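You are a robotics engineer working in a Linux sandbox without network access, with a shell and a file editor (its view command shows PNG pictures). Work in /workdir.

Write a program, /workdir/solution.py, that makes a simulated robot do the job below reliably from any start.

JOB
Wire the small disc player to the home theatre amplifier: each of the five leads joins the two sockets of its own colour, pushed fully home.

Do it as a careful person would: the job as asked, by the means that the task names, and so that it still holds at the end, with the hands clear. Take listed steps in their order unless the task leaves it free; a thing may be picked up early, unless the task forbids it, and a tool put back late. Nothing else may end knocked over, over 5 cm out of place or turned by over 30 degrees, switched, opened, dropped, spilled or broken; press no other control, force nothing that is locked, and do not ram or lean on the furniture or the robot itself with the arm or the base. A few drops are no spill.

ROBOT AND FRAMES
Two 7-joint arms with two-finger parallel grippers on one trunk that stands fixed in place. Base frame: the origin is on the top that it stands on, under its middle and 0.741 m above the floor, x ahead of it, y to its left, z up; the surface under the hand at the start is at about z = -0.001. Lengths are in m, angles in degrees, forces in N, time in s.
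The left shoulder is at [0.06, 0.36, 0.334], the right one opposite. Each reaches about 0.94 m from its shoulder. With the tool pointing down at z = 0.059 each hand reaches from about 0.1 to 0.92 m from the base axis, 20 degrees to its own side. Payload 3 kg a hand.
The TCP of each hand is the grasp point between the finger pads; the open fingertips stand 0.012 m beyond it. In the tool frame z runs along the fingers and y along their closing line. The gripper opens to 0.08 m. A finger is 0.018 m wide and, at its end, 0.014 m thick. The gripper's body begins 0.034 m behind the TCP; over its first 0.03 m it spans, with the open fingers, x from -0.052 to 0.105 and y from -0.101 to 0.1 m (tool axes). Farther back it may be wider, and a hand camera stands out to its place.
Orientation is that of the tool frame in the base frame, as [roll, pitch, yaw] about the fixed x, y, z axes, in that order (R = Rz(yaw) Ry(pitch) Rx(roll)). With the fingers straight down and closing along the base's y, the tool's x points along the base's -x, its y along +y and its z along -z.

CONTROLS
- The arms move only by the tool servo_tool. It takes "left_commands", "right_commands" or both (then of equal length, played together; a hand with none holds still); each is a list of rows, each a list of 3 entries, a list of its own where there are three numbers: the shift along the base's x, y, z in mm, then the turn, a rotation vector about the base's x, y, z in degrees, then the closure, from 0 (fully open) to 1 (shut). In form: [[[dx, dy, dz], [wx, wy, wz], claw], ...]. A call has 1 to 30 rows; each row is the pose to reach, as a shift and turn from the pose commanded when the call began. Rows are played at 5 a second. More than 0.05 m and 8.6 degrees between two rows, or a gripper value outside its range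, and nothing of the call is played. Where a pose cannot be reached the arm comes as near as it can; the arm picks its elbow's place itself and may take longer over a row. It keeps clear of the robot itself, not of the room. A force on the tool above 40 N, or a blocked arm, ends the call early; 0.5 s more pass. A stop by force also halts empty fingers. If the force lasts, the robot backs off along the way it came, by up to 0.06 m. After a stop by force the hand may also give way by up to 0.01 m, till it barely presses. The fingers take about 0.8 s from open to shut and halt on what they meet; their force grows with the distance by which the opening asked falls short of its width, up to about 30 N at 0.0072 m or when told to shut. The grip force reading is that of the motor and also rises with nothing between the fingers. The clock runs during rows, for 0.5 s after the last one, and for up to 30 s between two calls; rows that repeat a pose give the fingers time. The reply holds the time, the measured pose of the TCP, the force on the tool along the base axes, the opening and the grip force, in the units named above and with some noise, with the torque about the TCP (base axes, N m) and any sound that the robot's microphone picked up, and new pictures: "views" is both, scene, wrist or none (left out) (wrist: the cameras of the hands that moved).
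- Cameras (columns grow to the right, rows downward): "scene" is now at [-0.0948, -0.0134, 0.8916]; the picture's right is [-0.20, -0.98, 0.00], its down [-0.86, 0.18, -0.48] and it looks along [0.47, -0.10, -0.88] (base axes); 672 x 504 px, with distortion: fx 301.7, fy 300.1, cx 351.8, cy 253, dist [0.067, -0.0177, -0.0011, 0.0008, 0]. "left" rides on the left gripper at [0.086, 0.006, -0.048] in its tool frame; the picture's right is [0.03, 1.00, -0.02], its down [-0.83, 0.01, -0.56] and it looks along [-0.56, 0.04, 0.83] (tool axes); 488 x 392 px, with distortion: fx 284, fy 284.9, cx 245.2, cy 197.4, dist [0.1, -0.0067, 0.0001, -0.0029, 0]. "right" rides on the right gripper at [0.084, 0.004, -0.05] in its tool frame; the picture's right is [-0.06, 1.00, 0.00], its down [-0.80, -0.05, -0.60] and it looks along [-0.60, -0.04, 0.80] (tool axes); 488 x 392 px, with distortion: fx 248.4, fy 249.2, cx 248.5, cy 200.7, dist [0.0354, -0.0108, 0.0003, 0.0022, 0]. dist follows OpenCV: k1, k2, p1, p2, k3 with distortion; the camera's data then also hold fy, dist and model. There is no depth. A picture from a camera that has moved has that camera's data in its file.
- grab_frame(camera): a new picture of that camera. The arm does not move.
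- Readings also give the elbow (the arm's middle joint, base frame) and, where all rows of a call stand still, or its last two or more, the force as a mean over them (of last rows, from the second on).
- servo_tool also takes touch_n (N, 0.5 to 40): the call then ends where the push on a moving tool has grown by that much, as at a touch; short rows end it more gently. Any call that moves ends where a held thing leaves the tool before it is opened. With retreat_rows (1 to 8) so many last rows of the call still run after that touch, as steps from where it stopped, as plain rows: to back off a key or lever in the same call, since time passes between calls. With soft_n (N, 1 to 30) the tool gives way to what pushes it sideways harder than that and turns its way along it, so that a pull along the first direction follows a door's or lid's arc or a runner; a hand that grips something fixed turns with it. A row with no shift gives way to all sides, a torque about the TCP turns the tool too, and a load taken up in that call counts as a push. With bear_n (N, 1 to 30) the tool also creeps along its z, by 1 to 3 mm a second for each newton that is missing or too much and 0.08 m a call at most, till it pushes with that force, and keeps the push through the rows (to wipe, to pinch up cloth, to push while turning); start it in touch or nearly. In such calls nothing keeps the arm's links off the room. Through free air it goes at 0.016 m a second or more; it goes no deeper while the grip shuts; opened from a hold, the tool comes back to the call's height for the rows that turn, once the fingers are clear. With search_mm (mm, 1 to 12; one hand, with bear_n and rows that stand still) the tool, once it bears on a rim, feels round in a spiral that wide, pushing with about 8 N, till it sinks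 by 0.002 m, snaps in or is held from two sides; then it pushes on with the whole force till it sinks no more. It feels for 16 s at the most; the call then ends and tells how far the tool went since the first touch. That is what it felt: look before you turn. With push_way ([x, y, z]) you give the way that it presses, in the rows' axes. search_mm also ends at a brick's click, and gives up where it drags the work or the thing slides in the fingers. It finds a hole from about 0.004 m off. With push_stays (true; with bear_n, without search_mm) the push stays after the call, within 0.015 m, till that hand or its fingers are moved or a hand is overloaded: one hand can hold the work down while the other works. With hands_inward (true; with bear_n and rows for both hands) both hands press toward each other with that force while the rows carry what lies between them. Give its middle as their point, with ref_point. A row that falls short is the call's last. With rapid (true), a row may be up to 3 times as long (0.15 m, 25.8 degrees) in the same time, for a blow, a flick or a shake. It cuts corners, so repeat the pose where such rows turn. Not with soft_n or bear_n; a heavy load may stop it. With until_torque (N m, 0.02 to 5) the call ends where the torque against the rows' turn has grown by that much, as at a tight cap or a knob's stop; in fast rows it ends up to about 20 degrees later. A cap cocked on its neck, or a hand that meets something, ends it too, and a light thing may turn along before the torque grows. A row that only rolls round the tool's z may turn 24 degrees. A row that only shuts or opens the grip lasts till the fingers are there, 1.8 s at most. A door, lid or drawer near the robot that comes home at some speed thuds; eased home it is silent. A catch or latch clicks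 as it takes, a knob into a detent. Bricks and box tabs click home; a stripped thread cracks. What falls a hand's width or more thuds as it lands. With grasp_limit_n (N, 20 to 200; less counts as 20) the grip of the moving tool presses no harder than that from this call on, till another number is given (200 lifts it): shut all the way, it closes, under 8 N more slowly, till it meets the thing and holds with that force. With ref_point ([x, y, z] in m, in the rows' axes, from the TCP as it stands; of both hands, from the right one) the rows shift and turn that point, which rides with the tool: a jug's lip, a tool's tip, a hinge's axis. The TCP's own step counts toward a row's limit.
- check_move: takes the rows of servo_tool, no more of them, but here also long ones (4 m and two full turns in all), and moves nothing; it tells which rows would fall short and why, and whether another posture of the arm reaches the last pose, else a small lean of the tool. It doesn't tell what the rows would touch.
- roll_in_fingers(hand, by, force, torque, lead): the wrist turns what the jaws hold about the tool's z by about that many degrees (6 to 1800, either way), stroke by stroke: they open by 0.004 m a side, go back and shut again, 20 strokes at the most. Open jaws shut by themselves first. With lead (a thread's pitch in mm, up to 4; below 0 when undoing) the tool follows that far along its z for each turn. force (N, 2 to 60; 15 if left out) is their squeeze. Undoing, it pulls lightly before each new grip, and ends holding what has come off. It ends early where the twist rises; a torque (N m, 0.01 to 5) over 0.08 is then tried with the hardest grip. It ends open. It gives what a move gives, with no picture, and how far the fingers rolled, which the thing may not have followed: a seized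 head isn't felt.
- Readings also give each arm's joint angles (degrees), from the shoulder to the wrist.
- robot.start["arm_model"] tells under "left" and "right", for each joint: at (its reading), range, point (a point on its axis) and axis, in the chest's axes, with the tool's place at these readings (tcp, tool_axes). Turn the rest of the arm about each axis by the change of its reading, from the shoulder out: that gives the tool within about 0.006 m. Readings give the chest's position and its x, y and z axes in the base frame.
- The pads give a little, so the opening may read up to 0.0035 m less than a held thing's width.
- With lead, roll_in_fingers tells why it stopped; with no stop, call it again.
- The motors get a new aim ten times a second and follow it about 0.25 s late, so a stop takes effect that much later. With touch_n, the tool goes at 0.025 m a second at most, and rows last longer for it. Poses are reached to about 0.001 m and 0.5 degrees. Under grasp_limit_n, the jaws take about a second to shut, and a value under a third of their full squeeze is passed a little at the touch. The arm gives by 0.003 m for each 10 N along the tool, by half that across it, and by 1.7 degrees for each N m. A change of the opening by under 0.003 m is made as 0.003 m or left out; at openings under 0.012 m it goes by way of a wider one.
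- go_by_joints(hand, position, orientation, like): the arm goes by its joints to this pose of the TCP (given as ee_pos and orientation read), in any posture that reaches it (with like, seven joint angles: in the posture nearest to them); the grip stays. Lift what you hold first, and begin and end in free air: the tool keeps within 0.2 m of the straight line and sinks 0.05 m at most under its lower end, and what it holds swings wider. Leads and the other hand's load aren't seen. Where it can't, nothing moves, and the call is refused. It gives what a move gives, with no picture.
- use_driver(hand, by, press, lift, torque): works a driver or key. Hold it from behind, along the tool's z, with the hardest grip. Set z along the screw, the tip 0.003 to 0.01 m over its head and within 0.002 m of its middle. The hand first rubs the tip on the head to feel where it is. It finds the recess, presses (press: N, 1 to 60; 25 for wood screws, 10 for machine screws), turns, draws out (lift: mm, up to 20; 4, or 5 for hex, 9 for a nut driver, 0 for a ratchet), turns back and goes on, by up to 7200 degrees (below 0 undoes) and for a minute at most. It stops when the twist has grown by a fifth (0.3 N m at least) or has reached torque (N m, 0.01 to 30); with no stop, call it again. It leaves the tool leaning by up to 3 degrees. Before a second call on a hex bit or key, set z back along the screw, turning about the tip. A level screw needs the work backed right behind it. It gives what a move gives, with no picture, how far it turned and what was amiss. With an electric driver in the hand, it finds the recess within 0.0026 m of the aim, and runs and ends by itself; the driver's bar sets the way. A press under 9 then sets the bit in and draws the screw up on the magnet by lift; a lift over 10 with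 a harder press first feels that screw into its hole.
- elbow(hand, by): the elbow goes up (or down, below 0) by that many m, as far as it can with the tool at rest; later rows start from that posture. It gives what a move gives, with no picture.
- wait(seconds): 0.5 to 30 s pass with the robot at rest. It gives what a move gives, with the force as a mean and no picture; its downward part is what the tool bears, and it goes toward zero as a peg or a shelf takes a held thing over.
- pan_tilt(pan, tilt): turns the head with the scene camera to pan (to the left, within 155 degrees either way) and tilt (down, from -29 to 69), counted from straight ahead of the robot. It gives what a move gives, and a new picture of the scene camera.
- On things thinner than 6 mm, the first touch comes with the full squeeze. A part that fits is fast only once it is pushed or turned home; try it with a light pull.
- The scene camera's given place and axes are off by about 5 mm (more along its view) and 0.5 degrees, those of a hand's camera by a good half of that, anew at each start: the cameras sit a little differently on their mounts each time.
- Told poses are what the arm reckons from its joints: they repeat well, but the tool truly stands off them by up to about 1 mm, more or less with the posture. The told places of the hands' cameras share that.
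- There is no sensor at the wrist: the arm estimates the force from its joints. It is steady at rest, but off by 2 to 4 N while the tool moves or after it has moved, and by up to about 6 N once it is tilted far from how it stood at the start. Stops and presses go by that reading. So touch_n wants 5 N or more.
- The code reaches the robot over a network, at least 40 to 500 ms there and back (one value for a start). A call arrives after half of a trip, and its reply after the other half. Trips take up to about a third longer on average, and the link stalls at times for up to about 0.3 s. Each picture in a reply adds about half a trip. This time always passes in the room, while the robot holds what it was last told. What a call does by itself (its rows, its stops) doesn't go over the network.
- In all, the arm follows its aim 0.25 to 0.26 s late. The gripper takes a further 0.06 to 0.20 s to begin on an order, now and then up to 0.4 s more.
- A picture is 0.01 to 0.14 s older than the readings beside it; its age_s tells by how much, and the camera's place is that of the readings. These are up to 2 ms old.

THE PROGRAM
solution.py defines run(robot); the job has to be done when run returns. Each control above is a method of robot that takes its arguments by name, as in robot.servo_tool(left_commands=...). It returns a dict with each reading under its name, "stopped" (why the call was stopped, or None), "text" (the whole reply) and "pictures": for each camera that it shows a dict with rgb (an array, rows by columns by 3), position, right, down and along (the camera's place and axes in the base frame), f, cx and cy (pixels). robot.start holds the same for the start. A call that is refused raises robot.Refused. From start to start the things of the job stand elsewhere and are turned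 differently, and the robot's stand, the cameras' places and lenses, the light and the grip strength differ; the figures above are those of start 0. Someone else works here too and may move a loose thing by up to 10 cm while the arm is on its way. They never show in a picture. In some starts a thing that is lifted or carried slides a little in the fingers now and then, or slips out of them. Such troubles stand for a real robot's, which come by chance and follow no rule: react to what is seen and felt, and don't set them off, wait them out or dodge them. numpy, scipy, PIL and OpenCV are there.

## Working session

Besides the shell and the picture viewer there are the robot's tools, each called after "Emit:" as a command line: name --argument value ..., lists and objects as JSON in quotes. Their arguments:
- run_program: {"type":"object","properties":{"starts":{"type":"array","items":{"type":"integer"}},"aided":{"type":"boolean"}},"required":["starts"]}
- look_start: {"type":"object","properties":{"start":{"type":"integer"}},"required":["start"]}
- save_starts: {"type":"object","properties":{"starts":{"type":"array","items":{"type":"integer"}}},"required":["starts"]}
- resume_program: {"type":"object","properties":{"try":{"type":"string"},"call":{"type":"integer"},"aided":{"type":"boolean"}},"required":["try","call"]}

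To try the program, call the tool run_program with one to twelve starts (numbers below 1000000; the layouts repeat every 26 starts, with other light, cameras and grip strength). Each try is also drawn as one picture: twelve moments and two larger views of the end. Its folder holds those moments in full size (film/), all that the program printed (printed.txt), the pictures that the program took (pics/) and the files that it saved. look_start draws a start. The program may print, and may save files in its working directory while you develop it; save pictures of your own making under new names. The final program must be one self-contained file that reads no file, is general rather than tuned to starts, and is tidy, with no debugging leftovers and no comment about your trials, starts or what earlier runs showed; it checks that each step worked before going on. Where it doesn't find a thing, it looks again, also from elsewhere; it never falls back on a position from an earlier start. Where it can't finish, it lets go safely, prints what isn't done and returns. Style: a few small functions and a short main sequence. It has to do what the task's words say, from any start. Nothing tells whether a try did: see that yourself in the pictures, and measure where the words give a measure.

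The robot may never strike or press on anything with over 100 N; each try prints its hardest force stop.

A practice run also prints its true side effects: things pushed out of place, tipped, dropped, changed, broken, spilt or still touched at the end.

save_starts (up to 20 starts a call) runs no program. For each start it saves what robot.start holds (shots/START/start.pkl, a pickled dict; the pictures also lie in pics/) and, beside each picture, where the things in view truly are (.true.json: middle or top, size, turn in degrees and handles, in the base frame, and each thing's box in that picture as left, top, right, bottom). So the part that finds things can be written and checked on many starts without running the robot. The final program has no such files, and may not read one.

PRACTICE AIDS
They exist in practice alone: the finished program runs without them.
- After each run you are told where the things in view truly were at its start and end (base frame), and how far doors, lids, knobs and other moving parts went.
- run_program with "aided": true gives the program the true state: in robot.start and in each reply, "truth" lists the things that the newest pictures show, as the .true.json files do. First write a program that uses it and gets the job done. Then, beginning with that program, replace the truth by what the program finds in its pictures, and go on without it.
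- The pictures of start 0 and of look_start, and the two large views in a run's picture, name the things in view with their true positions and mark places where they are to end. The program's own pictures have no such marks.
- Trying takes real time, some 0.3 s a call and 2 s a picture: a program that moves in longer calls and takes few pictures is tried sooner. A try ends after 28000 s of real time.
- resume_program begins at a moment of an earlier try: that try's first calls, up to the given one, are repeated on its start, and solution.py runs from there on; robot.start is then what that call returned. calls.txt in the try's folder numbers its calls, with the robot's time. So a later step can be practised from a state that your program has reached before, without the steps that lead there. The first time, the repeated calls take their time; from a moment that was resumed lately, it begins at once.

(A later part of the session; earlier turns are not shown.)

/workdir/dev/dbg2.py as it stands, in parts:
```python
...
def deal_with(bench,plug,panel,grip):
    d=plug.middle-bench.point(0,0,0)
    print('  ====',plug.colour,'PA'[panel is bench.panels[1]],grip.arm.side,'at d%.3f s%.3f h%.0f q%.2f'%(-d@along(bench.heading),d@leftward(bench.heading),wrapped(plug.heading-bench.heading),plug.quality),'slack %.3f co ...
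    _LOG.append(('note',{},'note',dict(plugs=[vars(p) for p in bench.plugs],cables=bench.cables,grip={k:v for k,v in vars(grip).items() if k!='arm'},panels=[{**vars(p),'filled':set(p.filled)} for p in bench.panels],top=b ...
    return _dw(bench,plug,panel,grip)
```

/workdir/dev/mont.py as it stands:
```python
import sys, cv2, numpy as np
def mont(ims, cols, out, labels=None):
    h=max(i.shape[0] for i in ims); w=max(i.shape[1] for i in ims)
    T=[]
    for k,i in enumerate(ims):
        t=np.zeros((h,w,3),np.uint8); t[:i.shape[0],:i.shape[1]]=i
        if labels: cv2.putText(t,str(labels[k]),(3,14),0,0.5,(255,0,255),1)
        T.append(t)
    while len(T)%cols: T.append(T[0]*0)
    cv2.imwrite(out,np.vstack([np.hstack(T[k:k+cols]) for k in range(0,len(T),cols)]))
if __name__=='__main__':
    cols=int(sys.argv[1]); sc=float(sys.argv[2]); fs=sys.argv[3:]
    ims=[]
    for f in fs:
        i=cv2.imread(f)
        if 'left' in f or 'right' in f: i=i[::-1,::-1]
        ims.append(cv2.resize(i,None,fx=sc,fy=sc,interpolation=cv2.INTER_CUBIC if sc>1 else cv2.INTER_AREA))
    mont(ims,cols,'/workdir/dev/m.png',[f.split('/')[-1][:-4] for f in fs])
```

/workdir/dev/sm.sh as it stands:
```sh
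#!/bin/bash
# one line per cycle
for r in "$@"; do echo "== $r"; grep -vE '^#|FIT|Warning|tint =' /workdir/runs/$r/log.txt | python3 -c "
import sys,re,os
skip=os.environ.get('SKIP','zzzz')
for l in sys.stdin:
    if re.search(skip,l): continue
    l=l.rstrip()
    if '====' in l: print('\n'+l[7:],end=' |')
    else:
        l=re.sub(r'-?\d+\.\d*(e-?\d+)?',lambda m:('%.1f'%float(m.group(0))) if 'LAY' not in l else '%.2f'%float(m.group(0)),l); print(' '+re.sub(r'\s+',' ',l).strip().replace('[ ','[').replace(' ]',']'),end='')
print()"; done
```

```bash
cd /workdir/dev && cat src/g_handle.py src/h_main.py
```

```text
# ---------------------------------------------------------------- handling a lead

def find_boot(view, middle, heading, shifts):
    """By which of the shifts (ahead, left, up) a plug seen from behind lies off a place; None if it does not show."""
    middles, reach = placed(shifts, middle, heading), 0.005 * length(middle - view.origin)

    def fall(ahead, radius):
        rings = (placed((radius + side * reach) * arc(15, 165, 9) + (ahead, 0, 0), middles, heading) for side in (-1, 1))
        return contrast(*map(view.brightness, rings)).mean(axis=1)

    scores = (fall(BOOT_END, CABLE_RADIUS) - fall(-BODY_HALF, BOOT_RADIUS)) / 2
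    return shifts[np.argmax(scores)] if scores.max() > 0.42 else None


def pick_up(bench, plug, grip):
    """Feel for the top on both sides of the plug or its cable, close the fingers and lift."""
    arm, spot, heading = bench.take_arm(grip.arm), grip.spot, grip.heading
    arm.move(opening=grip.opening)
    arm.swing(bench.above(spot, TRAVEL_HEIGHT), heading, grip.lean)
    if not grip.slack:
        sightings = chart_of(bench, arm.look(), plug.middle, 0.06).plugs(plug.colour)
        seen = distinct([near for near in sightings if length(near.middle - plug.middle) < 0.008], 1)
        if not seen:
            raise Setback(f"the {plug.colour} plug is not where it was seen")
        spot, heading = seen[0].middle - GRIP_BACK * along(seen[0].heading), seen[0].heading
    arm.reach(bench.above(spot, 0.09), heading, grip.lean, step=0.02)
    arm.reach(bench.above(spot, tip_drop(grip.lean) + 0.015), heading, grip.lean, touch_n=10)
    arm.press(-UP, 0.022, 6.0)
    felt = arm.position[2] - tip_drop(grip.lean)
    print('   TOUCH', (felt - bench.top) * 1000)
    if felt > bench.top + (0.0065 if grip.slack else 0.0028):
        raise Setback(f"something lies beside the {plug.colour} lead")
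    arm.move(opening=0.0)
    print('   GAP', arm.gap * 1000)
    if not arm.holding or not (arm.gap < 0.0045 if grip.slack else 0.0085 < arm.gap < 0.0115):
        arm.move(opening=grip.opening)
        raise Setback(f"the {plug.colour} lead is not alone in the fingers")
    arm.reach(bench.above(spot, 0.04), heading, grip.lean, step=0.008)
    if grip.slack:
        held = arm.position + arm.rotation.apply(lattice([0.012, 0.013, 0.014], [-0.0007, 0, 0.0007], [0.01]))
        if COLOURS[hue(np.median(arm.look(past_fingers=False).colour(held), axis=0))] != plug.colour:
            arm.move(opening=grip.opening)
            raise Setback(f"the fingers took another cable than the {plug.colour} one")
    else:
        bench.top = felt
    arm.reach(bench.above(spot, TRAVEL_HEIGHT - 0.01), heading, grip.lean, step=0.012)


def lay_down(bench, plug, panel, grip):
    """Lower what is held while drawing back, so that a dangling plug comes to lie ahead of the fingers."""
    spot, heading = free_place(bench, plug, panel, grip)
    print('   LAY', spot, heading)
    crest = spot + 0.6 * min(grip.slack, 0.13) * along(heading)
    height = max(lift_allowed(bench, plug, grip, crest), TRAVEL_HEIGHT - 0.01)
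    grip.arm.move(bench.above(grip.arm.position, TRAVEL_HEIGHT - 0.01), step=0.012)
    grip.arm.move(bench.above(crest, height), heading, grip.lean, step=0.015)
    grip.arm.move(bench.above(spot, tip_drop(grip.lean) + 0.004), heading, grip.lean, touch_n=8)


def let_go(bench, arm):
    """Open the fingers a little, rise clear of the cables, then open them wide."""
    if arm.opening == 0:
        arm.move(opening=max(arm.gap + 0.008, 0.013))
    if arm.opening < WIDE_OPEN:
        arm.move(bench.above(arm.position - 0.012 * along(arm.heading), TRAVEL_HEIGHT), step=0.02)
        arm.move(opening=WIDE_OPEN)


def refind_panel(panel, view):
    """Follow a box that has shifted. Tells whether it is still about where it was."""
    before = panel.middle
    if not (fit_panel(panel, [view], 0.024) or fit_panel(panel, [view], 0.11)):
        raise Setback("a row of sockets does not show where it should")
    return length(panel.middle - before) < 0.012


def push(arm, panel, distance, force):
    """Push toward the box. Tells whether the plug was heard to snap in, and whether the force was reached."""
    replies = arm.press(along(panel.heading), distance, force)
    return any("snap" in (reply.get("heard") or "") for reply in replies), bool(replies[-1]["stopped"])


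def insert(bench, arm, panel, colour):
    """Guide the held plug's pin into its socket, probing around it if need be. Tells whether it snapped in."""
    hold = np.array([GRIP_BACK, 0, AXIS_HEIGHT - tip_drop(LEAN)])

    def place(short, left=0.0, up=0.0):
        socket = bench.above(panel.socket(colour), HEIGHT_PER_PITCH * panel.pitch)
        return placed((-BODY_HALF - short, left, up) - hold[None], socket, panel.heading)[0]

    for left, up in 0.0017 * np.array([(0, 0), (0, 1), (0, -1), (1, 0), (-1, 0), (0, 2)]):
        for _ in range(2):
            arm.reach(place(0.065, up=0.062), panel.heading, LEAN, step=0.02)
            if refind_panel(panel, arm.look()):
                break
        slip = find_boot(arm.look(past_fingers=False), placed(hold[None], arm.position, arm.heading)[0], arm.heading,
                         lattice([0], np.linspace(-0.0015, 0.0015, 11), np.linspace(-0.006, 0.006, 61)))
        if slip is None or abs(slip[2]) > 0.0018:
            raise Setback(f"the {colour} plug has slid in the fingers")
        for short in (0.03, 0.025, 0.021, 0.017):
            arm.reach(place(short, left, up), panel.heading, LEAN, step=0.02)
        snapped, _ = push(arm, panel, 0.03, 9.0)
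        fit_panel(panel, [arm.look()], 0.016, shift_only=True)
        print('   SHORT', (place(0) - arm.position) @ along(panel.heading) * 1000, snapped)
        if snapped or (place(0) - arm.position) @ along(panel.heading) < 0.0075:
            return snapped or push(arm, panel, 0.014, 22.0)[0]
        arm.reach(place(0.03, left, up), panel.heading, LEAN, step=0.005)
    raise Setback(f"the {colour} plug does not find its socket")


def protrusion(view, panel, colour):
    """How far the plug in a socket stands out from home; None if there is no plug."""
    shift = find_boot(view, panel.socket(colour) - BODY_HALF * along(panel.heading), panel.heading,
                      lattice(np.linspace(-0.012, 0.003, 61), np.linspace(-0.004, 0.004, 17), [0]))
    return None if shift is None else -shift[0]


def face_panel(bench, arm, panel, place):
    arm.reach(bench.above(place - 0.06 * along(panel.heading), TRAVEL_HEIGHT), panel.heading, 0.0)
    view = arm.look()
    refind_panel(panel, view)
    return view


def push_from_behind(bench, arm, panel, colour, out):
    """Take a plug by its boot, so that the fingers bear on its body, and push. Tells whether it got the full push."""
    behind = panel.socket(colour) - (np.clip(out, 0, 0.005) + 0.0405) * along(panel.heading)
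    arm.reach(bench.above(behind, 0.08), panel.heading, LEAN + 2, opening=0.018, hold=2)
    arm.reach(bench.above(behind, HEIGHT_PER_PITCH * panel.pitch + 0.003), panel.heading, LEAN + 2, touch_n=10)
    arm.move(opening=0.0)
    for force in (22.0, 29.0, 35.0):
        snapped, stopped = push(arm, panel, 0.022, force)
        if snapped or not (stopped and arm.holding):
            break
    print('   BOOT', force, snapped, stopped, arm.gap * 1000)
    firm = snapped or (stopped and arm.holding)
    let_go(bench, arm)
    return firm


def push_home(bench, arm, panel, colour, firm):
    """Push a plug till it has had a firm push and is seen to sit flush, following the box if that gives way."""
    for _ in range(8):
        out = protrusion(face_panel(bench, arm, panel, (panel.middle + panel.socket(colour)) / 2), panel, colour)
        if out is None:
            panel.filled.discard(colour)
            raise Setback(f"the {colour} plug is not in its socket")
        panel.filled.add(colour)
        if firm and out < FLUSH:
            return panel.home.add(colour)
        firm = push_from_behind(bench, arm, panel, colour, out)
    raise Setback(f"the {colour} plug does not go home")


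def deal_with(bench, plug, panel, grip):
    """Plug one end in or, where it cannot be taken well enough for that, lay it somewhere better."""
    bench.tried[plug.colour].append(grip.spot)
    try:
        pick_up(bench, plug, grip)
        if not grip.slack:
            snapped = insert(bench, grip.arm, panel, plug.colour)
            let_go(bench, grip.arm)
            push_home(bench, grip.arm, panel, plug.colour, snapped)
            bench.tried[plug.colour].clear()
    finally:
        if grip.arm.holding:
            lay_down(bench, plug, panel, grip)
        let_go(bench, grip.arm)


def inspect(bench):
    """Look at all plugs once more, and push those that stand out."""
    for panel in bench.panels:
        before = bench.above(panel.middle - 0.06 * along(panel.heading), TRAVEL_HEIGHT)
        raise_hands(bench)
        arm = bench.take_arm(min(bench.arms, key=lambda arm: arm.strain(before, panel.heading)))
        arm.swing(before, panel.heading, 0.0)
        view = face_panel(bench, arm, panel, panel.middle)
        for colour, out in [(colour, protrusion(view, panel, colour)) for colour in sorted(panel.filled)]:
            if out is None or out > FLUSH or colour not in panel.home:
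                panel.home.discard(colour)
                push_home(bench, arm, panel, colour, False)


# ---------------------------------------------------------------- the job

def wire(bench):
    """Take one step after another, each after a fresh look, till all plugs are seen to be home."""
    for _ in range(MOST_STEPS):
        try:
            if all(len(panel.filled) == len(COLOURS) for panel in bench.panels):
                return inspect(bench)
            survey(bench)
            deal_with(bench, *next_step(bench))
        except Setback as setback:
            print(f"Looking again: {setback}.")


def run(robot):
    bench = Bench(robot)
    find_boxes(bench)
    raise_hands(bench)
    measure_boxes(bench)
    wire(bench)
    raise_hands(bench)
    undone = [colour for colour in COLOURS if any(colour not in panel.home for panel in bench.panels)]
    print(f"Not done: the {', '.join(undone)} lead." if undone else "All ten plugs are home.")
```

```bash
cd /workdir/dev && cat src/d_plugs.py src/e_bench.py src/f_plan.py
```

```text
# ---------------------------------------------------------------- loose plugs

@dataclass
class Plug:
    """A loose plug, how clearly it shows (0: not at all), and its cable's course from `hidden` behind its boot."""
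    colour: str
    middle: np.ndarray
    heading: float
    quality: float
    cable: np.ndarray = None
    hidden: float = 0.0

    def outline(self):
        body = lattice(np.linspace(-BODY_HALF, BODY_HALF, 9), [-0.005, 0.005], [0])
        axis = lattice(np.linspace(BOOT_END, PIN_END, 16), [0], [0])
        return placed(np.vstack([body, axis]), self.middle, self.heading)


class Chart:
    """A view redrawn from straight above, as how far each lead's colour stands out from the bench."""

    def __init__(self, view, centre, half_size, cell=0.001):
        self.view, self.corner, self.cell = view, centre - (half_size, half_size, 0), cell
        steps = np.arange(0, 2 * half_size, cell)
        self.ground = self.corner + np.stack(np.meshgrid(steps, steps, [0.0], indexing="ij"), axis=-1)[:, :, 0]
        rgb = view.colour(self.ground)
        self.seen = ~np.isnan(rgb[..., 0])
        coarse = rgb[::5, ::5]
        coarse = coarse[tuple(ndimage.distance_transform_edt(~self.seen[::5, ::5], return_indices=True)[1])]
        bench = cv2.resize(ndimage.median_filter(coarse, size=(11, 11, 1)), rgb.shape[:2])
        gain = np.log(rgb.max(axis=-1) + 10) - np.log(bench.max(axis=-1) + 10)
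        tint = tints(rgb)
        self.tint, excess = np.nan_to_num(tint), np.minimum(tint, tint - tints(bench))
        excess[..., 4] -= np.maximum(tint[..., :4].max(axis=-1) - 0.2, 0)
        self.layers = np.nan_to_num(np.dstack([excess / TYPICAL_TINT, -gain / 0.7])).astype(np.float32)

    def at(self, layer, points):
        cells = np.moveaxis((points - self.corner)[..., :2] / self.cell, -1, 0)
        return ndimage.map_coordinates(layer, cells, order=1)

    def plug_scores(self, colour, poses):
        """How like a plug each pose (x, y, heading) looks: a coloured body, a black boot, then the cable."""
        tint, dark = self.layers[..., COLOURS.index(colour)], self.layers[..., 5]

        def mean(layer, ahead, aside):
            points = placed(lattice(ahead, aside, [0]) / 1000, poses * (1, 1, 0), poses[:, 2])
            return np.tanh(np.maximum(self.at(layer, points), 0)).mean(axis=1)

        body = np.minimum(mean(tint, [2, 5, 8, 11.5], [-4, -2, 2, 4]), mean(tint, [-2, -5, -8, -11.5], [-4, -2, 2, 4]))
        around = mean(tint, [-11, -6, 0, 6, 11], [-7.5, 7.5]) + mean(tint, [-18, -15, 15, 18], [-4, 4])
        boot, cable = mean(dark, [-20.5, -18, -15.5], [-1.2, 1.2]), mean(tint, [-26, -29, -32], [0])
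        return body - around / 2 + (np.minimum(boot, body) + np.minimum(cable, body)) / 2

    def plugs(self, colour):
        """The few most plug-like things of this colour."""
        thick = ndimage.uniform_filter(np.minimum(self.layers[..., COLOURS.index(colour)], 1), 11)[::3, ::3]
        places = self.ground[::3, ::3][thick > 0.25][np.argsort(-thick[thick > 0.25])[:500]]
        guesses = (places[:, None] * (1, 1, 0) + lattice([0], [0], np.arange(0, 360, 12))).reshape(-1, 3)
        scores, found = self.plug_scores(colour, guesses), []
        while len(found) < 4 and np.any(scores > 0.45):
            best = guesses[np.argmax(scores)]
            pose, quality = climb(lambda poses: self.plug_scores(colour, poses), best, [0.001, 0.001, 3], 3)
            found.append(Plug(colour, np.array([*pose[:2], self.corner[2]]), wrapped(pose[2]), quality))
            scores[length((guesses - best)[:, :2]) < 0.009] = 0
        return found

    def cables(self):
        """For each colour, points on the thin lines of that colour."""
        tint, disc = self.tint / TYPICAL_TINT, cv2.getStructuringElement(cv2.MORPH_ELLIPSE, (9, 9))
        ridges = np.dstack([cv2.morphologyEx(tint[..., k], cv2.MORPH_TOPHAT, disc) for k in range(5)])
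        ridges = np.minimum(ridges, self.layers[..., :5] + (0.2, 0.2, 0.3, 0.1, 0))[::2, ::2]
        ridges[..., 4] = np.minimum(ridges[..., 4], 0.36)
        found = ridges.max(axis=-1) > 0.35
        return {colour: self.ground[::2, ::2][found & (ridges.argmax(axis=-1) == k)] for k, colour in enumerate(COLOURS)}

    def remoteness(self, points):
        """How far each point lies from below the camera; very far where the camera does not see it."""
        return length((points - self.view.origin)[:, :2]) + (self.at(np.float32(self.seen), points) < 0.5)


def follow(points, start, heading, span):
    """A course in centimetre steps along the cable that leaves this place, as far as its points go."""
    tree, turns = cKDTree(points[:, :2]), np.arange(-48.0, 49.0, 6.0)

    def nearness(places):
        return np.exp(-(tree.query(places[..., :2], k=3)[0].mean(axis=-1) / 0.003) ** 2)

    paths, headings, scores = start[None, None], np.array([heading]), np.zeros(1)
    for _ in range(round(span / 0.01)):
        headings, paths = (headings[:, None] + turns).ravel(), np.repeat(paths, len(turns), axis=0)
        stretch = placed(lattice([0.005, 0.01], [0], [0]), paths[:, -1], headings)
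        fresh = length(paths - stretch[:, -1:]).min(axis=1) > 0.006
        scores = (scores[:, None] - (turns / 60) ** 2).ravel() + fresh * nearness(stretch).mean(axis=1)
        best = np.argsort(-scores)[:150]
        paths, headings, scores = np.hstack([paths, stretch[:, -1:]])[best], headings[best], scores[best]
    return paths[0, :max(np.argmax(np.cumsum(nearness(paths[0]) - 0.35)) + 1, 4)]


def distinct(plugs, count):
    """The best few of these sightings that are convincing and not of the same plug."""
    kept = []
    for plug in sorted(plugs, key=lambda plug: -plug.quality):
        if plug.quality > 0.75 and not any(
                abs((plug.middle - other.middle) @ leftward(other.heading)) < 0.009
                and length(plug.middle - other.middle) < 0.02 for other in kept):
            kept.append(plug)
    return kept[:count]


# ---------------------------------------------------------------- the boxes

class Bench:
    """The two arms, and what is known of the two boxes and the top they stand on."""

    def __init__(self, robot):
        self.robot = robot
        self.arms = [Arm(robot, "left"), Arm(robot, "right")]
        self.panels, self.top = [], 0.0
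        self.plugs, self.cables = [], {}
        self.tried = {colour: [] for colour in COLOURS}

    @property
    def heading(self):
        return np.mean([panel.heading for panel in self.panels])

    def point(self, ahead, left, up):
        """A place counted from the top, midway between the two rows of sockets."""
        middle = np.mean([panel.middle for panel in self.panels], axis=0) * (1, 1, 0)
        return middle + ahead * along(self.heading) + left * leftward(self.heading) + (self.top + up) * UP

    def above(self, point, height):
        return np.array([point[0], point[1], self.top + height])

    def open_panels(self, colour):
        return [panel for panel in self.panels if colour not in panel.filled]

    def take_arm(self, arm):
        for other in self.arms:
            if other is not arm:
                other.park(self.point(0, 0.2 * other.sign, 0))
        return arm


def find_boxes(bench):
    """Spot both rows of sockets with the head camera, turning the head if they do not show."""
    bench.panels = spot_panels(View(bench.robot.start["pictures"]["scene"]))
    for pan, tilt in ((0, 60), (-25, 55), (25, 55), (0, 45)):
        if len(bench.panels) == 2:
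            return
        for arm in bench.arms:
            arm.swing(np.array([0.42, 0.42 * arm.sign, 0.36]), 0.0, 0.0)
        bench.panels = spot_panels(View(bench.robot.pan_tilt(pan=pan, tilt=tilt)["pictures"]["scene"]))
    if len(bench.panels) < 2:
        raise Setback("the two rows of sockets were not found")


def measure_boxes(bench):
    """Look at each row of sockets from two sides: its place, its spacing and its colours."""
    arm = bench.take_arm(min(bench.arms, key=lambda arm: max(
        arm.strain(panel.middle - 0.085 * along(panel.heading), panel.heading) for panel in bench.panels)))
    for panel in bench.panels:
        views = []
        for side in (0.035, -0.035):
            place = panel.middle - 0.085 * along(panel.heading) + side * leftward(panel.heading)
            arm.swing(bench.above(place, TRAVEL_HEIGHT), panel.heading, LEAN)
            views.append(arm.look())
        if not fit_panel(panel, views, 0.055):
            raise Setback("a row of sockets does not show from near by")
        panel.colours = socket_colours(panel, views)
    bench.top = np.mean([panel.middle[2] - HEIGHT_PER_PITCH * panel.pitch for panel in bench.panels])


def raise_hands(bench, ahead=-0.11, aside=0.16, lean=-25.0):
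    """Each hand goes to look down on its own half of the bench."""
    for arm in sorted(bench.arms, key=lambda arm: arm.parked):
        arm.swing(bench.point(ahead, aside * arm.sign, 0.26), bench.heading, lean)


def chart_of(bench, view, centre, half_size):
    """What a view shows of the top, without the boxes and the plugs in them."""
    for panel in bench.panels:
        view.blank(placed(lattice([0, BOX_DEPTH], [-BOX_HALF_WIDTH, BOX_HALF_WIDTH], [-SOCKET_HEIGHT, 0.03]),
                          panel.middle, panel.heading))
        for colour in panel.filled:
            view.blank(placed(lattice([-0.028, 0], *[[-0.008, 0.008]] * 2), panel.socket(colour), panel.heading))
    return Chart(view, bench.above(centre, AXIS_HEIGHT), half_size)


def cable_points(bench, charts):
    """Where each cable runs, by the camera that is nearest; close to a socket it hangs in the air."""
    parts = {colour: [] for colour in COLOURS}
    for chart in charts:
        for colour, points in chart.cables().items():
            points = points[chart.remoteness(points) < np.min([c.remoteness(points) for c in charts], axis=0) + 0.02]
            for panel in bench.panels:
                if colour in panel.filled:
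                    rise = np.interp(length(points - panel.socket(colour)), [0.06, 0.17], [SOCKET_HEIGHT - AXIS_HEIGHT, 0])
                    rays = chart.view.origin - points
                    points = points + rays * (rise / rays[:, 2])[:, None]
            parts[colour].append(points)
    return {colour: np.vstack(parts[colour]) for colour in COLOURS}


def far_end(bench, panel, colour):
    """The loose end of a lead that is plugged into this panel, as found by following its cable."""
    boot = panel.socket(colour) + (BOOT_END - BODY_HALF) * along(panel.heading)
    start = bench.above(min(bench.cables[colour], key=lambda point: length((point - boot)[:2]), default=boot), AXIS_HEIGHT)
    course = follow(bench.cables[colour], start, panel.heading + 180, CABLE_LENGTH - 0.06)[::-1]
    heading, hidden = heading_of(course[0] - course[2]), CABLE_LENGTH - 0.02 - 0.01 * len(course)
    return Plug(colour, course[0] - BOOT_END * along(heading), heading, 0.0, course[:max(len(course) - 17, 2)], hidden)


def survey(bench):
    """Find the boxes, the cables and the loose plugs; from further places too if the next plug is missing."""
    begun = [(panel, colour) for panel in bench.panels for colour in sorted(panel.filled) if bench.open_panels(colour)]
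    charts = []
    for ahead, aside, lean in ((-0.11, 0.16, -25.0), (-0.16, 0.16, -42.0), (-0.08, 0.24, -20.0)):
        raise_hands(bench, ahead, aside, lean)
        for arm, panel in zip(bench.arms, bench.panels):
            view = arm.look()
            if len(charts) < 2 and not fit_panel(panel, [view], 0.012):
                fit_panel(panel, [view], 0.11)
            charts.append(chart_of(bench, view, bench.point(-0.17, aside * arm.sign, 0), 0.3))
        bench.plugs = [plug for colour in COLOURS if bench.open_panels(colour) for plug in distinct(
            [plug for chart in charts for plug in chart.plugs(colour)], len(bench.open_panels(colour)))]
        if bench.plugs and {colour for _, colour in begun} <= {plug.colour for plug in bench.plugs}:
            break
    bench.cables = cable_points(bench, charts)
    for plug in bench.plugs:
        boot = plug.middle + BOOT_END * along(plug.heading)
        plug.cable = follow(bench.cables[plug.colour], boot, plug.heading + 180, 0.25)
    bench.plugs += [far_end(bench, panel, colour) for panel, colour in begun]


# ---------------------------------------------------------------- planning

# Points on the fingers, the body and the camera of a hand, in tool axes.
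HAND = np.vstack([lattice([-0.009, 0.009], [-0.024, 0, 0.024], [0.012, -0.01]),
                  lattice([-0.032, 0.032], np.linspace(-0.1, 0.1, 11), [-0.034, -0.07, -0.11]),
                  lattice([-0.052, 0.07, 0.105], [-0.045, 0, 0.045], [-0.045, -0.08])])
FORBIDDEN = 100.0


@dataclass
class Grip:
    """Where an arm takes a lead: by the plug's body, or by the cable `slack` behind the plug's middle."""
    arm: Arm
    spot: np.ndarray
    heading: float
    slack: float = 0.0
    lean: float = LEAN
    opening: float = 0.018
    cost: float = 0.0


def tip_drop(lean):
    """How far the fingertips reach below the grasp point."""
    return 0.012 * np.cos(np.radians(lean)) + 0.009 * np.sin(np.radians(lean))


def hand_room(bench, spots, headings, lean):
    """How far a hand that touches the top there stays from the boxes, their plugs and the robot's stand."""
    blocks = [(np.array([0.0, y, 0.0]), 0.0, (x, half, 1.0))
              for x, y, half in ((0.07, 0, 0.06), (0.16, SHOULDER[1], 0.11), (0.16, -SHOULDER[1], 0.11))]
    for panel in bench.panels:
        blocks.append((panel.middle + BOX_DEPTH / 2 * along(panel.heading), panel.heading,
                       (BOX_DEPTH / 2, BOX_HALF_WIDTH, BOX_HEIGHT - SOCKET_HEIGHT)))
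        blocks += [(panel.socket(colour), panel.heading, (0.04, 0.008, 0.006)) for colour in panel.filled]
    hand = placed(tool_rotation(0, lean).apply(HAND), spots * (1, 1, 0) + (bench.top + tip_drop(lean)) * UP, headings)
    return np.min([(np.abs((hand - centre) @ np.array([along(heading), leftward(heading), UP]).T) - half_size)
                   .max(axis=-1).min(axis=-1) for centre, heading, half_size in blocks], axis=0)


def clutter_around(bench, plug):
    """Everything on the bench but this plug and the first stretch of its cable."""
    own = np.vstack([plug.outline(), *np.linspace(plug.cable[:-1], plug.cable[1:], 5)])
    cables = np.vstack(list(bench.cables.values()))
    foreign = cables[cKDTree(own[:, :2]).query(cables[:, :2])[0] > 0.0045]
    others = [other.outline() for other in bench.plugs if other.quality and other is not plug]
    return cKDTree(np.vstack([foreign, *others])[:, :2])


def finger_room(clutter, spots, headings, opening):
    """How far the open fingers stay from the clutter."""
    footprint = lattice(np.linspace(-0.008, 0.009, 7), np.linspace(-1, 1, 15) * (opening / 2 + 0.012), [0])
    return clutter.query(placed(footprint, spots, headings)[..., :2], distance_upper_bound=0.04)[0].min(axis=-1)


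def carrying_strain(arm, spots, headings, panel, colour):
    at_socket = arm.strain(panel.socket(colour) - 0.05 * along(panel.heading), panel.heading)
    return np.maximum(arm.strain(spots, headings), at_socket)


def possible_grips(bench, plug, panel):
    """Ways to take this end. Cheapest is the plug's body if it lies free, then a free bit of cable near it."""
    clutter, tried, grips = clutter_around(bench, plug), bench.tried[plug.colour], []
    for arm in bench.arms:
        if plug.quality:
            grips.append(Grip(arm, plug.middle - GRIP_BACK * along(plug.heading), plug.heading))
        for k, skew in itertools.product(range(2, len(plug.cable) - 1), (0, -25, 25)):
            heading = heading_of(plug.cable[k - 1] - plug.cable[k + 1]) + skew
            slack = plug.hidden + 0.01 * k - BOOT_END
            grips.append(Grip(arm, plug.cable[k], heading, slack, 0.0, 0.012, 1.8 + 8 * slack + abs(skew) / 50))
    for grip in grips:
        room = finger_room(clutter, grip.spot, grip.heading, grip.opening)
        if grip.slack:
            strain = grip.arm.strain(grip.spot, grip.heading)
            grip.cost += np.interp(room, [0.002, 0.008], [0.8, 0]) + 0.5 * len(tried)
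        else:
            strain = carrying_strain(grip.arm, grip.spot, grip.heading, panel, plug.colour)
        grip.cost += (strain + 5 * (room < 0.0028) + 5 * sum(length(grip.spot - spot) < 0.015 for spot in tried)
                      + FORBIDDEN * (strain > 1 or hand_room(bench, grip.spot, grip.heading, grip.lean) < 0.005))
    return [grip for grip in grips if grip.cost < FORBIDDEN]


def next_step(bench):
    """The plug to deal with next, its box and its grip: lead by lead, from the middle of the bench outward."""
    def cost(step):
        plug, _, grip = step
        outward = abs((plug.middle - bench.point(0, 0, 0)) @ leftward(bench.heading))
        return grip.cost + 15 * outward + 10 * len(bench.open_panels(plug.colour))

    steps = []
    for plug in bench.plugs:
        panel = min(bench.open_panels(plug.colour), key=lambda panel: length(panel.socket(plug.colour) - plug.middle))
        steps += [(plug, panel, grip) for grip in possible_grips(bench, plug, panel)]
    if not steps:
        raise Setback("no loose plug can be seen or reached")
    return min(steps, key=cost)


def lift_allowed(bench, plug, grip, spots):
    """How high a held lead can go above these spots without pulling on its plugged end; 0 if too far off."""
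    heights = np.full(spots.shape[:-1], np.clip(0.09 + 0.8 * grip.slack, TRAVEL_HEIGHT, 0.2))
    for panel in bench.panels:
        if plug.colour in panel.filled:
            away = length((spots - panel.socket(plug.colour) + 0.035 * along(panel.heading))[..., :2])
            spare = (0.78 * (CABLE_LENGTH - grip.slack)) ** 2 - away ** 2
            heights = np.minimum(heights, (spare > 0) * (SOCKET_HEIGHT + np.sqrt(np.abs(spare))))
    return heights


def free_place(bench, plug, panel, grip):
    """A spot and heading to lay a held lead down at, so that its plug is easy to pick up."""
    poses = lattice(np.arange(-0.32, -0.08, 0.015), np.arange(-0.33, 0.34, 0.015), np.arange(-80, 81, 20))
    spots, headings = placed(poses * (1, 1, 0), bench.point(0, 0, 0), bench.heading), bench.heading + poses[:, 2]
    middles, clutter = spots + min(grip.slack, 0.13) * along(headings), clutter_around(bench, plug)
    next_strain = np.min([carrying_strain(arm, middles, headings, panel, plug.colour) for arm in bench.arms], axis=0)
    costs = (np.interp(finger_room(clutter, middles, headings, 0.018), [0, 0.012, 0.04], [5, 1.5, 0])
             + np.interp(finger_room(clutter, spots, headings, grip.opening), [0, 0.01], [0.7, 0])
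             + np.interp(hand_room(bench, middles, headings, LEAN), [0.01, 0.02, 0.05], [6, 1, 0])
             + np.interp(next_strain, [0.7, 1], [0, 3]) + 3 * (np.abs((middles - bench.point(0, 0, 0)) @ leftward(bench.heading)) > 0.33)
             + np.interp(lift_allowed(bench, plug, grip, spots), [0.06, TRAVEL_HEIGHT], [FORBIDDEN, 0])
             + FORBIDDEN * ((hand_room(bench, spots, headings, grip.lean) < 0.02) | (grip.arm.strain(spots, headings) > 0.95))
             + 5 * length(spots - grip.spot) + np.abs(wrapped(headings - heading_of(middles - plug.cable[:17][-1]))) / 60
             + sum(length(spots - spot) < 0.03 for spot in bench.tried[plug.colour]))
    return spots[np.argmin(costs)], headings[np.argmin(costs)]
```

```bash
cd /workdir/dev && sed -i 's/,snags=list(bench.snags)/,tried={k:list(v) for k,v in bench.tried.items()}/' dbg2.py && ./build.sh dbg2.py dbg.py && grep -n snags *.py; cat pl.py t10.py pv.py ed.py rl.py
```

```text
# pl.py run [slice] [mm/px]: surveys with the plan that followed
import sys,rl,cv2,numpy as np
from sol import *
from mont import mont
ims=[];lab=[]
cell=float(sys.argv[1])/1000
for arg in sys.argv[2:]:
    run,_,sl=arg.partition('@')
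    L=rl.load(run); rob=rl.Fake(L); arms={h:Arm(rob,h) for h in('left','right')}; V=[];I=[];LB=[]
    notes=[(k,x[3]) for k,x in enumerate(L) if x[0]=='note']
    for k,(n,kw,r,st) in enumerate(L):
        if isinstance(r,str): continue
        if 'left_ee_pos' in r: last=r
        if n=='grab_frame' and 'survey' in st:
            h=kw['camera']; a=arms[h]; a.read(last); V.append(View(r['pictures'][h],a.rotation.apply(a.camera_offset)))
            if len(V)<2: continue
            if I and k-kprev<8: kprev=k; V=[]; continue
            kprev=k; N=next((x for j,x in notes if k<j<k+15),None); M=N or notes[-1][1]
            hd=np.mean([p['heading'] for p in M['panels']]); c=np.mean([p['middle'] for p in M['panels']],0); c[2]=M['top']+AXIS_HEIGHT
            A=np.arange(0.04,-0.32,-cell); B=np.arange(0.37,-0.37,-cell)
            g=placed(lattice(A,B,[0]),c,hd).reshape(len(A),len(B),3)
            i=[np.nan_to_num(v.colour(g)) for v in V]; i[0][:,len(B)//2:]=i[1][:,len(B)//2:]; im=np.ascontiguousarray(i[0].astype(np.uint8)[:,:,::-1]); V=[]
            px=lambda P:np.round(np.stack([(0.37-(P-c)@leftward(hd))/cell,(0.04-(P-c)@along(hd))/cell],-1)).astype(np.int32)
            if N:
                gr=N['grip']; w=gr['opening']/2+0.012
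                cv2.polylines(im,[px(placed(np.array([[-.008,-w,0],[.01,-w,0],[.01,w,0],[-.008,w,0]]),gr['spot'],gr['heading']))],True,(255,255,0),1)
                for p in N['plugs']: cv2.circle(im,tuple(map(int,px(p['middle']+0.026*along(p['heading'])))),2,(255,0,255),-1)
            I.append(im); LB.append(f'{run[9:]}:{k}')
    if sl:
        idx=list(range(len(I)))[slice(*[int(x) if x else None for x in sl.split(':')])] if ':' in sl else [int(x) for x in sl.split(',')]
        I=[I[j] for j in idx]; LB=[LB[j] for j in idx]
    ims+=I; lab+=LB
mont(ims,max(1,min(len(ims),1600//ims[0].shape[1])),'m.png',lab)
# t10.py run k,k,..: redo the survey+plan offline for logged surveys, drawing cable points
import sys,rl,cv2,numpy as np,time
import sol; from sol import *
from mont import mont
sol.raise_hands=lambda b,*a:None
ims=[];lab=[]
for arg in sys.argv[1:]:
  run,ks=arg.split(':'); L=rl.load(run); rob=rl.Fake(L); b=Bench(rob)
  notes=[(k,x[3]) for k,x in enumerate(L) if x[0]=='note']
  for k in map(int,ks.split(',')):
    N=next((x for j,x in notes if j>k),notes[-1][1]); b.panels=[Panel(**p) for p in N['panels']]; b.top=N['top']
    for a,kk in zip(b.arms,(k-2,k)):
        def look(a=a,kk=kk): rob.k=kk-2; return Arm.look(a)
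        a.look=look
    V=[a.look() for a in b.arms]; m0=[p.middle for p in b.panels]
    if run=='017_start1' and k>800: b.panels[0].filled.add('green'); b.panels[1].filled.add('yellow')
    t=time.time(); survey(b); t1=time.time(); st=next_step(b); t2=time.time()
    cell=0.0014; c=b.point(0,0,AXIS_HEIGHT); A=np.arange(0.02,-0.34,-cell); B=np.arange(0.37,-0.37,-cell)
    g=placed(lattice(A,B,[0]),c,b.heading).reshape(len(A),len(B),3)
    i=[np.nan_to_num(v.colour(g)) for v in V]; i[0][:,len(B)//2:]=i[1][:,len(B)//2:]; im=np.ascontiguousarray((i[0]*0.7).astype(np.uint8)[:,:,::-1])
    px=lambda P:np.round(np.stack([(0.37-(P-c)@leftward(b.heading))/cell,(0.02-(P-c)@along(b.heading))/cell],-1)).astype(np.int32)
    for col,bgr in zip(COLOURS,((0,0,255),(0,255,0),(255,120,0),(0,255,255),(255,255,255))):
      for x,y in px(b.cables[col]):
        if 0<=y<im.shape[0] and 0<=x<im.shape[1]: im[y:y+2,x:x+2]=bgr
    for p in b.plugs:
        cv2.polylines(im,[px(p.cable)],False,(0,0,0),1)
        gr=min(possible_grips(b,p,b.open_panels(p.colour)[0]),key=lambda g:g.cost,default=None)
        if gr is None: continue
        w=gr.opening/2+0.012
        cv2.polylines(im,[px(placed(np.array([[-.008,-w,0],[.01,-w,0],[.01,w,0],[-.008,w,0]]),gr.spot,gr.heading))],True,(255,255,0) if gr.cost<5.5 else (255,0,255),1+(p is st[0]))
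        if gr.slack and p is st[0]:
            s,h=free_place(b,p,st[1],gr); cv2.arrowedLine(im,tuple(map(int,px(s))),tuple(map(int,px(s+min(gr.slack,.13)*along(h)))),(0,128,255),2)
    ims.append(im); lab.append(f'{run[9:]}:{k}'); print(k,round(t1-t,2),round(t2-t1,2),st[0].colour,round(st[2].cost,1),[np.round((p.middle-m)*1000,1) for p,m in zip(b.panels,m0)])
mont(ims,3,'m.png',lab)
import sys,rl,cv2,numpy as np
from mont import mont
# pv.py cols scale crop(x0,x1,y0,y1 or -) run:k,k,k ...
cols,sc,crop=int(sys.argv[1]),float(sys.argv[2]),sys.argv[3]
ims=[];lab=[]
for a in sys.argv[4:]:
    run,ks=a.split(':'); L=rl.load(run)
    for k in ks.split(','):
        for c,p in L[int(k)][2]['pictures'].items():
            i=p['rgb'][:,:,::-1] if c=='scene' else p['rgb'][::-1,::-1,::-1]
            if crop!='-': x0,x1,y0,y1=map(int,crop.split(',')); i=i[y0:y1,x0:x1]
            ims.append(cv2.resize(np.ascontiguousarray(i),None,fx=sc,fy=sc,interpolation=cv2.INTER_CUBIC if sc>1 else cv2.INTER_AREA)); lab.append(k)
mont(ims,cols,'m.png',lab)
def sub(p,*pairs):
    p='/workdir/dev/'+p; s=open(p).read()
    for a,b in pairs:
        assert a in s,(p,a); s=s.replace(a,b)
    open(p,'w').write(s)
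def between(p,a,b,new):
    p='/workdir/dev/'+p; s=open(p).read(); i=s.index(a); j=s.index(b,i) if b else len(s); open(p,'w').write(s[:i]+new+s[j:])
import pickle,glob,zlib,cv2,numpy as np
def load(run):
    run=run if '/' in run else '/workdir/runs/'+run
    L=pickle.load(open(run+'/log.pkl','rb')); M={}
    for f in glob.glob(run+'/pics/*.png'):
        i=np.ascontiguousarray(cv2.imread(f)[:,:,::-1]); M[zlib.crc32(i.tobytes())]=(i,f)
    for n,kw,r,st in L:
        if isinstance(r,dict):
            for c,p in r['pictures'].items(): p['rgb'],p['file']=M[p['crc']]
    return L
class Fake:
    """replays a logged try"""
    class Refused(Exception): pass
    def __init__(s,L): s.L=L; s.start=L[0][2]; s.k=0
    def __getattr__(s,name):
        def g(**kw):
            s.k+=1
            if s.k>=len(s.L) or s.L[s.k][0]!=name: raise SystemExit(f'replay diverged at {s.k} {name}')
            r=s.L[s.k][2]
            if isinstance(r,str): raise s.Refused(r)
            return r
        return g
```

Emit:
run_program --starts '[5]'

```text
start 5: the program ran to its end; ended at 1374 s after 846 calls; force stops 0; side effects: none; picture: runs/019_start5/film.png
truly, at the start (base frame, m): green signal lead middle [0.281, 0.223, -0.005]; green signal plug middle [0.412, 0.181, -0.002], turned 69.0 degrees; green signal plug middle [0.349, 0.109, -0.002], turned 36.0 degrees; white signal lead middle [0.152, -0.001, -0.003]; white signal plug middle [0.275, 0.074, -0.002], turned 116.0 degrees; white signal plug middle [0.261, 0.03, -0.002], turned 124.0 degrees; yellow signal lead middle [0.228, -0.052, -0.004]; yellow signal plug middle [0.375, -0.035, -0.002], turned 59.0 degrees; yellow signal plug middle [0.313, -0.164, -0.002], turned 65.0 degrees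; red signal lead middle [0.293, -0.173, -0.004]; red signal plug middle [0.436, -0.171, -0.002], turned 67.0 degrees; red signal plug middle [0.391, -0.202, -0.002], turned 101.0 degrees; blue signal lead middle [0.269, -0.284, -0.004]; blue signal plug middle [0.412, -0.293, -0.002], turned 117.0 degrees; blue signal plug middle [0.364, -0.302, -0.002], turned 91.0 degrees; small disc player middle [0.572, 0.135, 0.026], turned -91.0 degrees
truly, at the end (base frame, m): green signal lead middle [0.413, -0.047, 0.02]; green signal plug middle [0.462, -0.234, 0.033], turned 91.0 degrees; green signal plug middle [0.483, 0.139, 0.033], turned 88.0 degrees; white signal lead middle [0.414, 0.028, 0.013]; white signal plug middle [0.486, 0.215, 0.033], turned 88.0 degrees; white signal plug middle [0.46, -0.158, 0.033], turned 93.0 degrees; yellow signal lead middle [0.364, -0.065, 0.005]; yellow signal plug middle [0.48, 0.062, 0.033], turned 88.0 degrees; yellow signal plug middle [0.461, -0.196, 0.032], turned 91.0 degrees; red signal lead middle [0.331, -0.115, 0.003]; red signal plug middle [0.422, -0.168, -0.002], turned 43.0 degrees; red signal plug middle [0.459, -0.12, 0.033], turned 92.0 degrees; blue signal lead middle [0.405, -0.082, 0.02]; blue signal plug middle [0.463, -0.272, 0.033], turned 91.0 degrees; blue signal plug middle [0.481, 0.1, 0.033], turned 88.0 degrees; home theatre amplifier middle [0.563, -0.193, 0.04], turned -88.0 degrees
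Not done: the red lead.
```

```bash
cd /workdir/dev && ./sm.sh 019_start5
```

```text
== 019_start5

yellow P left at d0.099 s-0.007 h-32 q1.28 slack 0.000 cost 0.5 | TOUCH -0.3 GAP 10.2 SLIP [0.3 -0.8] SHORT 2.1 False OUT 0.8
yellow A left at d0.171 s-0.129 h-35 q0.96 slack 0.000 cost 0.7 | TOUCH -0.1 GAP 10.2 SLIP [0.0 -1.0] SHORT 6.5 False OUT 4.5 BOOT 29.0 True True 5.7 OUT 0.8
white P right at d0.202 s0.107 h24 q1.54 slack 0.000 cost 0.6 | TOUCH 0.0 GAP 10.2 SLIP [0.0 -0.8] SHORT 1.1 False OUT 4.8 BOOT 35.0 True True 5.7 OUT 1.0
white A left at d0.155 s0.007 h47 q1.53 slack 0.082 cost 3.0 | TOUCH 0.3 GAP 2.4 LAY [0.22 0.06 -0.01] -0.20
white A right at d0.217 s0.081 h16 q1.52 slack 0.000 cost 0.7 | TOUCH 0.0 GAP 10.2 SLIP [-0.3 3.6] LAY [0.30 0.03 -0.01] -40.09 Looking again: the white plug has slid in the fingers.
white A left at d0.183 s0.059 h-25 q1.46 slack 0.000 cost 0.7 | TOUCH 0.2 GAP 10.2 SLIP [0.0 3.8] LAY [0.27 0.02 -0.01] -79.82 Looking again: the white plug has slid in the fingers.
white A left at d0.214 s0.043 h-42 q1.41 slack 0.000 cost 0.7 | TOUCH -0.2 GAP 10.5 SLIP [0.0 4.2] LAY [0.24 -0.02 -0.01] -79.54 Looking again: the white plug has slid in the fingers.
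white A left at d0.248 s0.020 h-58 q1.38 slack 0.000 cost 0.7 | Looking again: the white plug is not where it was seen.
white A left at d0.248 s0.020 h-58 q1.39 slack 0.052 cost 5.5 | TOUCH 0.0 GAP 2.4 LAY [0.28 0.08 -0.01] -80.14
white A left at d0.164 s0.064 h-27 q1.43 slack 0.000 cost 0.7 | TOUCH 0.1 GAP 10.5 SLIP [0.6 4.6] LAY [0.22 -0.04 -0.01] -79.70 Looking again: the white plug has slid in the fingers.
white A left at d0.261 s-0.013 h-68 q1.40 slack 0.000 cost 0.7 | Looking again: the white plug is not where it was seen.
white A left at d0.261 s-0.014 h-67 q1.41 slack 0.000 cost 5.7 | Looking again: the white plug is not where it was seen.
white A left at d0.261 s-0.014 h-67 q1.43 slack 0.042 cost 7.4 | TOUCH 0.3 GAP 2.1 LAY [0.28 0.08 -0.01] -60.06
white A left at d0.172 s0.069 h-31 q1.43 slack 0.000 cost 5.7 | TOUCH 0.2 GAP 10.5 SLIP [-1.2 -5.4] LAY [0.30 0.08 -0.01] 0.35 Looking again: the white plug has slid in the fingers.
white A right at d0.184 s0.099 h6 q1.49 slack 0.000 cost 0.7 | TOUCH -0.1 GAP 10.5 SLIP [0.6 5.2] LAY [0.27 0.09 -0.01] 0.40 Looking again: the white plug has slid in the fingers.
white A right at d0.214 s0.112 h1 q1.49 slack 0.000 cost 0.7 | TOUCH -0.1 GAP 10.5 SLIP [0.3 4.4] LAY [0.36 0.29 -0.01] 20.06 Looking again: the white plug has slid in the fingers.
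white A right at d0.118 s0.313 h71 q1.38 slack 0.000 cost 0.7 | TOUCH -0.2 GAP 10.5 SLIP [0.9 -3.6] LAY [0.33 0.29 -0.01] 39.82 Looking again: the white plug has slid in the fingers.
white A right at d0.140 s0.319 h107 q1.22 slack 0.000 cost 5.7 | TOUCH 0.3 GAP 10.5 SLIP [0.0 -3.4] LAY [0.31 0.29 -0.01] 79.83 Looking again: the white plug has slid in the fingers.
white A right at d0.161 s0.316 h130 q1.11 slack 0.000 cost 0.7 | TOUCH -0.4 GAP 10.5 SLIP [0.9 -3.8] LAY [0.22 0.15 -0.01] 79.83 Looking again: the white plug has slid in the fingers.
white A right at d0.209 s0.175 h-180 q1.50 slack 0.000 cost 0.7 | TOUCH 2.1 GAP 9.9 SLIP [0.6 -3.0] LAY [0.25 0.12 -0.01] 79.82 Looking again: the white plug has slid in the fingers.
white A right at d0.225 s0.149 h75 q1.48 slack 0.000 cost 0.7 | TOUCH -1.9 GAP 10.2 SLIP [0.3 0.0] SHORT 3.8 False OUT 0.5
green P left at d0.133 s0.136 h-50 q1.23 slack 0.000 cost 0.8 | TOUCH 0.0 GAP 10.2 SLIP [0.3 -0.8] SHORT 3.2 False OUT 1.0
green A right at d0.046 s0.215 h-18 q0.93 slack 0.042 cost 2.9 | TOUCH 3.3 GAP 2.4 LAY [0.30 0.08 -0.01] -20.18
green A left at d0.165 s0.068 h-79 q1.27 slack 0.000 cost 0.7 | TOUCH 0.2 GAP 10.2 SLIP [0.3 -0.4] SHORT 4.3 False OUT 0.5
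blue A left at d0.073 s-0.264 h26 q1.06 slack 0.000 cost 0.9 | TOUCH -0.1 GAP 10.2 SLIP [0.0 -1.2] SHORT 2.8 False OUT 0.3
blue P left at d0.118 s-0.275 h23 q1.13 slack 0.000 cost 0.9 | TOUCH 0.0 GAP 10.2 SLIP [0.3 -0.2] SHORT 6.1 False OUT 1.0
red A left at d0.093 s-0.170 h-13 q1.11 slack 0.042 cost 2.8 | TOUCH 0.0 GAP 2.1 LAY [0.27 -0.18 -0.01] -20.12
red A left at d0.176 s-0.168 h-25 q1.18 slack 0.000 cost 0.6 | TOUCH 0.1 GAP 10.2 SLIP [0.0 0.6] SHORT 6.8 False OUT 0.5 Not done: the red lead.
```

View /workdir/runs/019_start5/film.png

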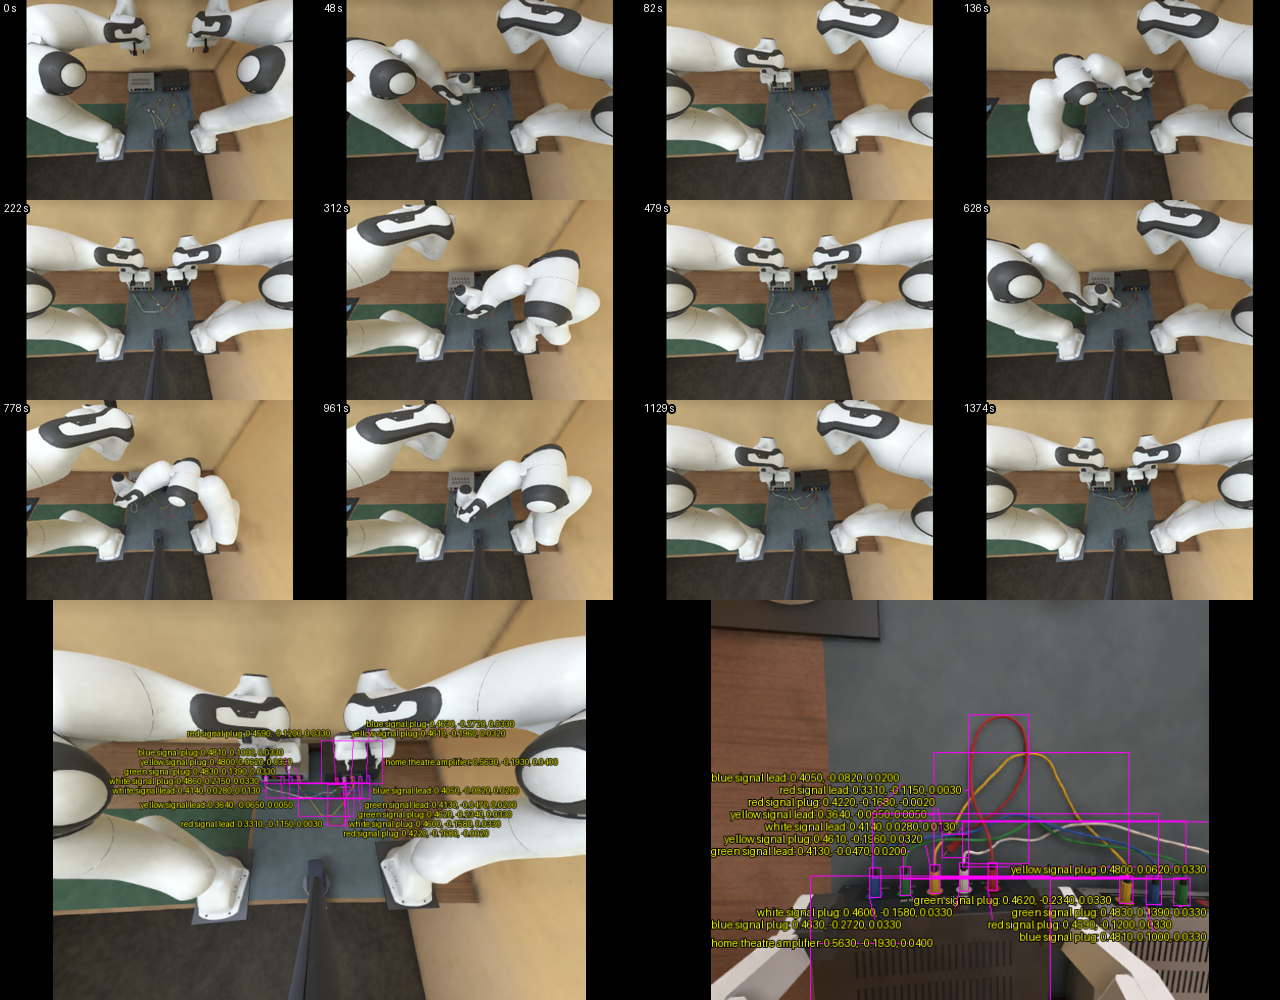

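```bash
cd /workdir/dev && grep -B1 SLIP ../runs/019_start5/log.txt | grep -v '^--' | paste - - | awk '{print $1,$3,$5,$6,$7}' | tr '\n' ';'; K=$(grep -B1 SLIP ../runs/019_start5/log.txt | grep '^#' | awk '{print substr($1,2)}' | sed -n '3,14p' | paste -sd,); python3 pv.py 4 0.8 - 019_start5:$K
```

```text
#38 left [ 0.3 -0.8];#76 left [ 0. -1.];#124 right [ 0. -0.8];#198 right [-0.3 3.6] ;#228 left [0. 3.8] ;#259 left [0. 4.2] ;#326 left [0.6 4.6] ;#408 left [-1.2 -5.4] ;#437 right [0.6 5.2] ;#466 right [0.3 4.4] ;#496 right [ 0.9 -3.6];#526 right [ 0. -3.4];#557 right [ 0.9 -3.8];#588 right [ 0.6 -3.;#618 right [0.3 0. ];#656 left [ 0.3 -0.8];#718 left [ 0.3 -0.4];#755 left [ 0. -1.2];#792 left [ 0.3 -0.2];#853 left [0. 0.6] ;
```

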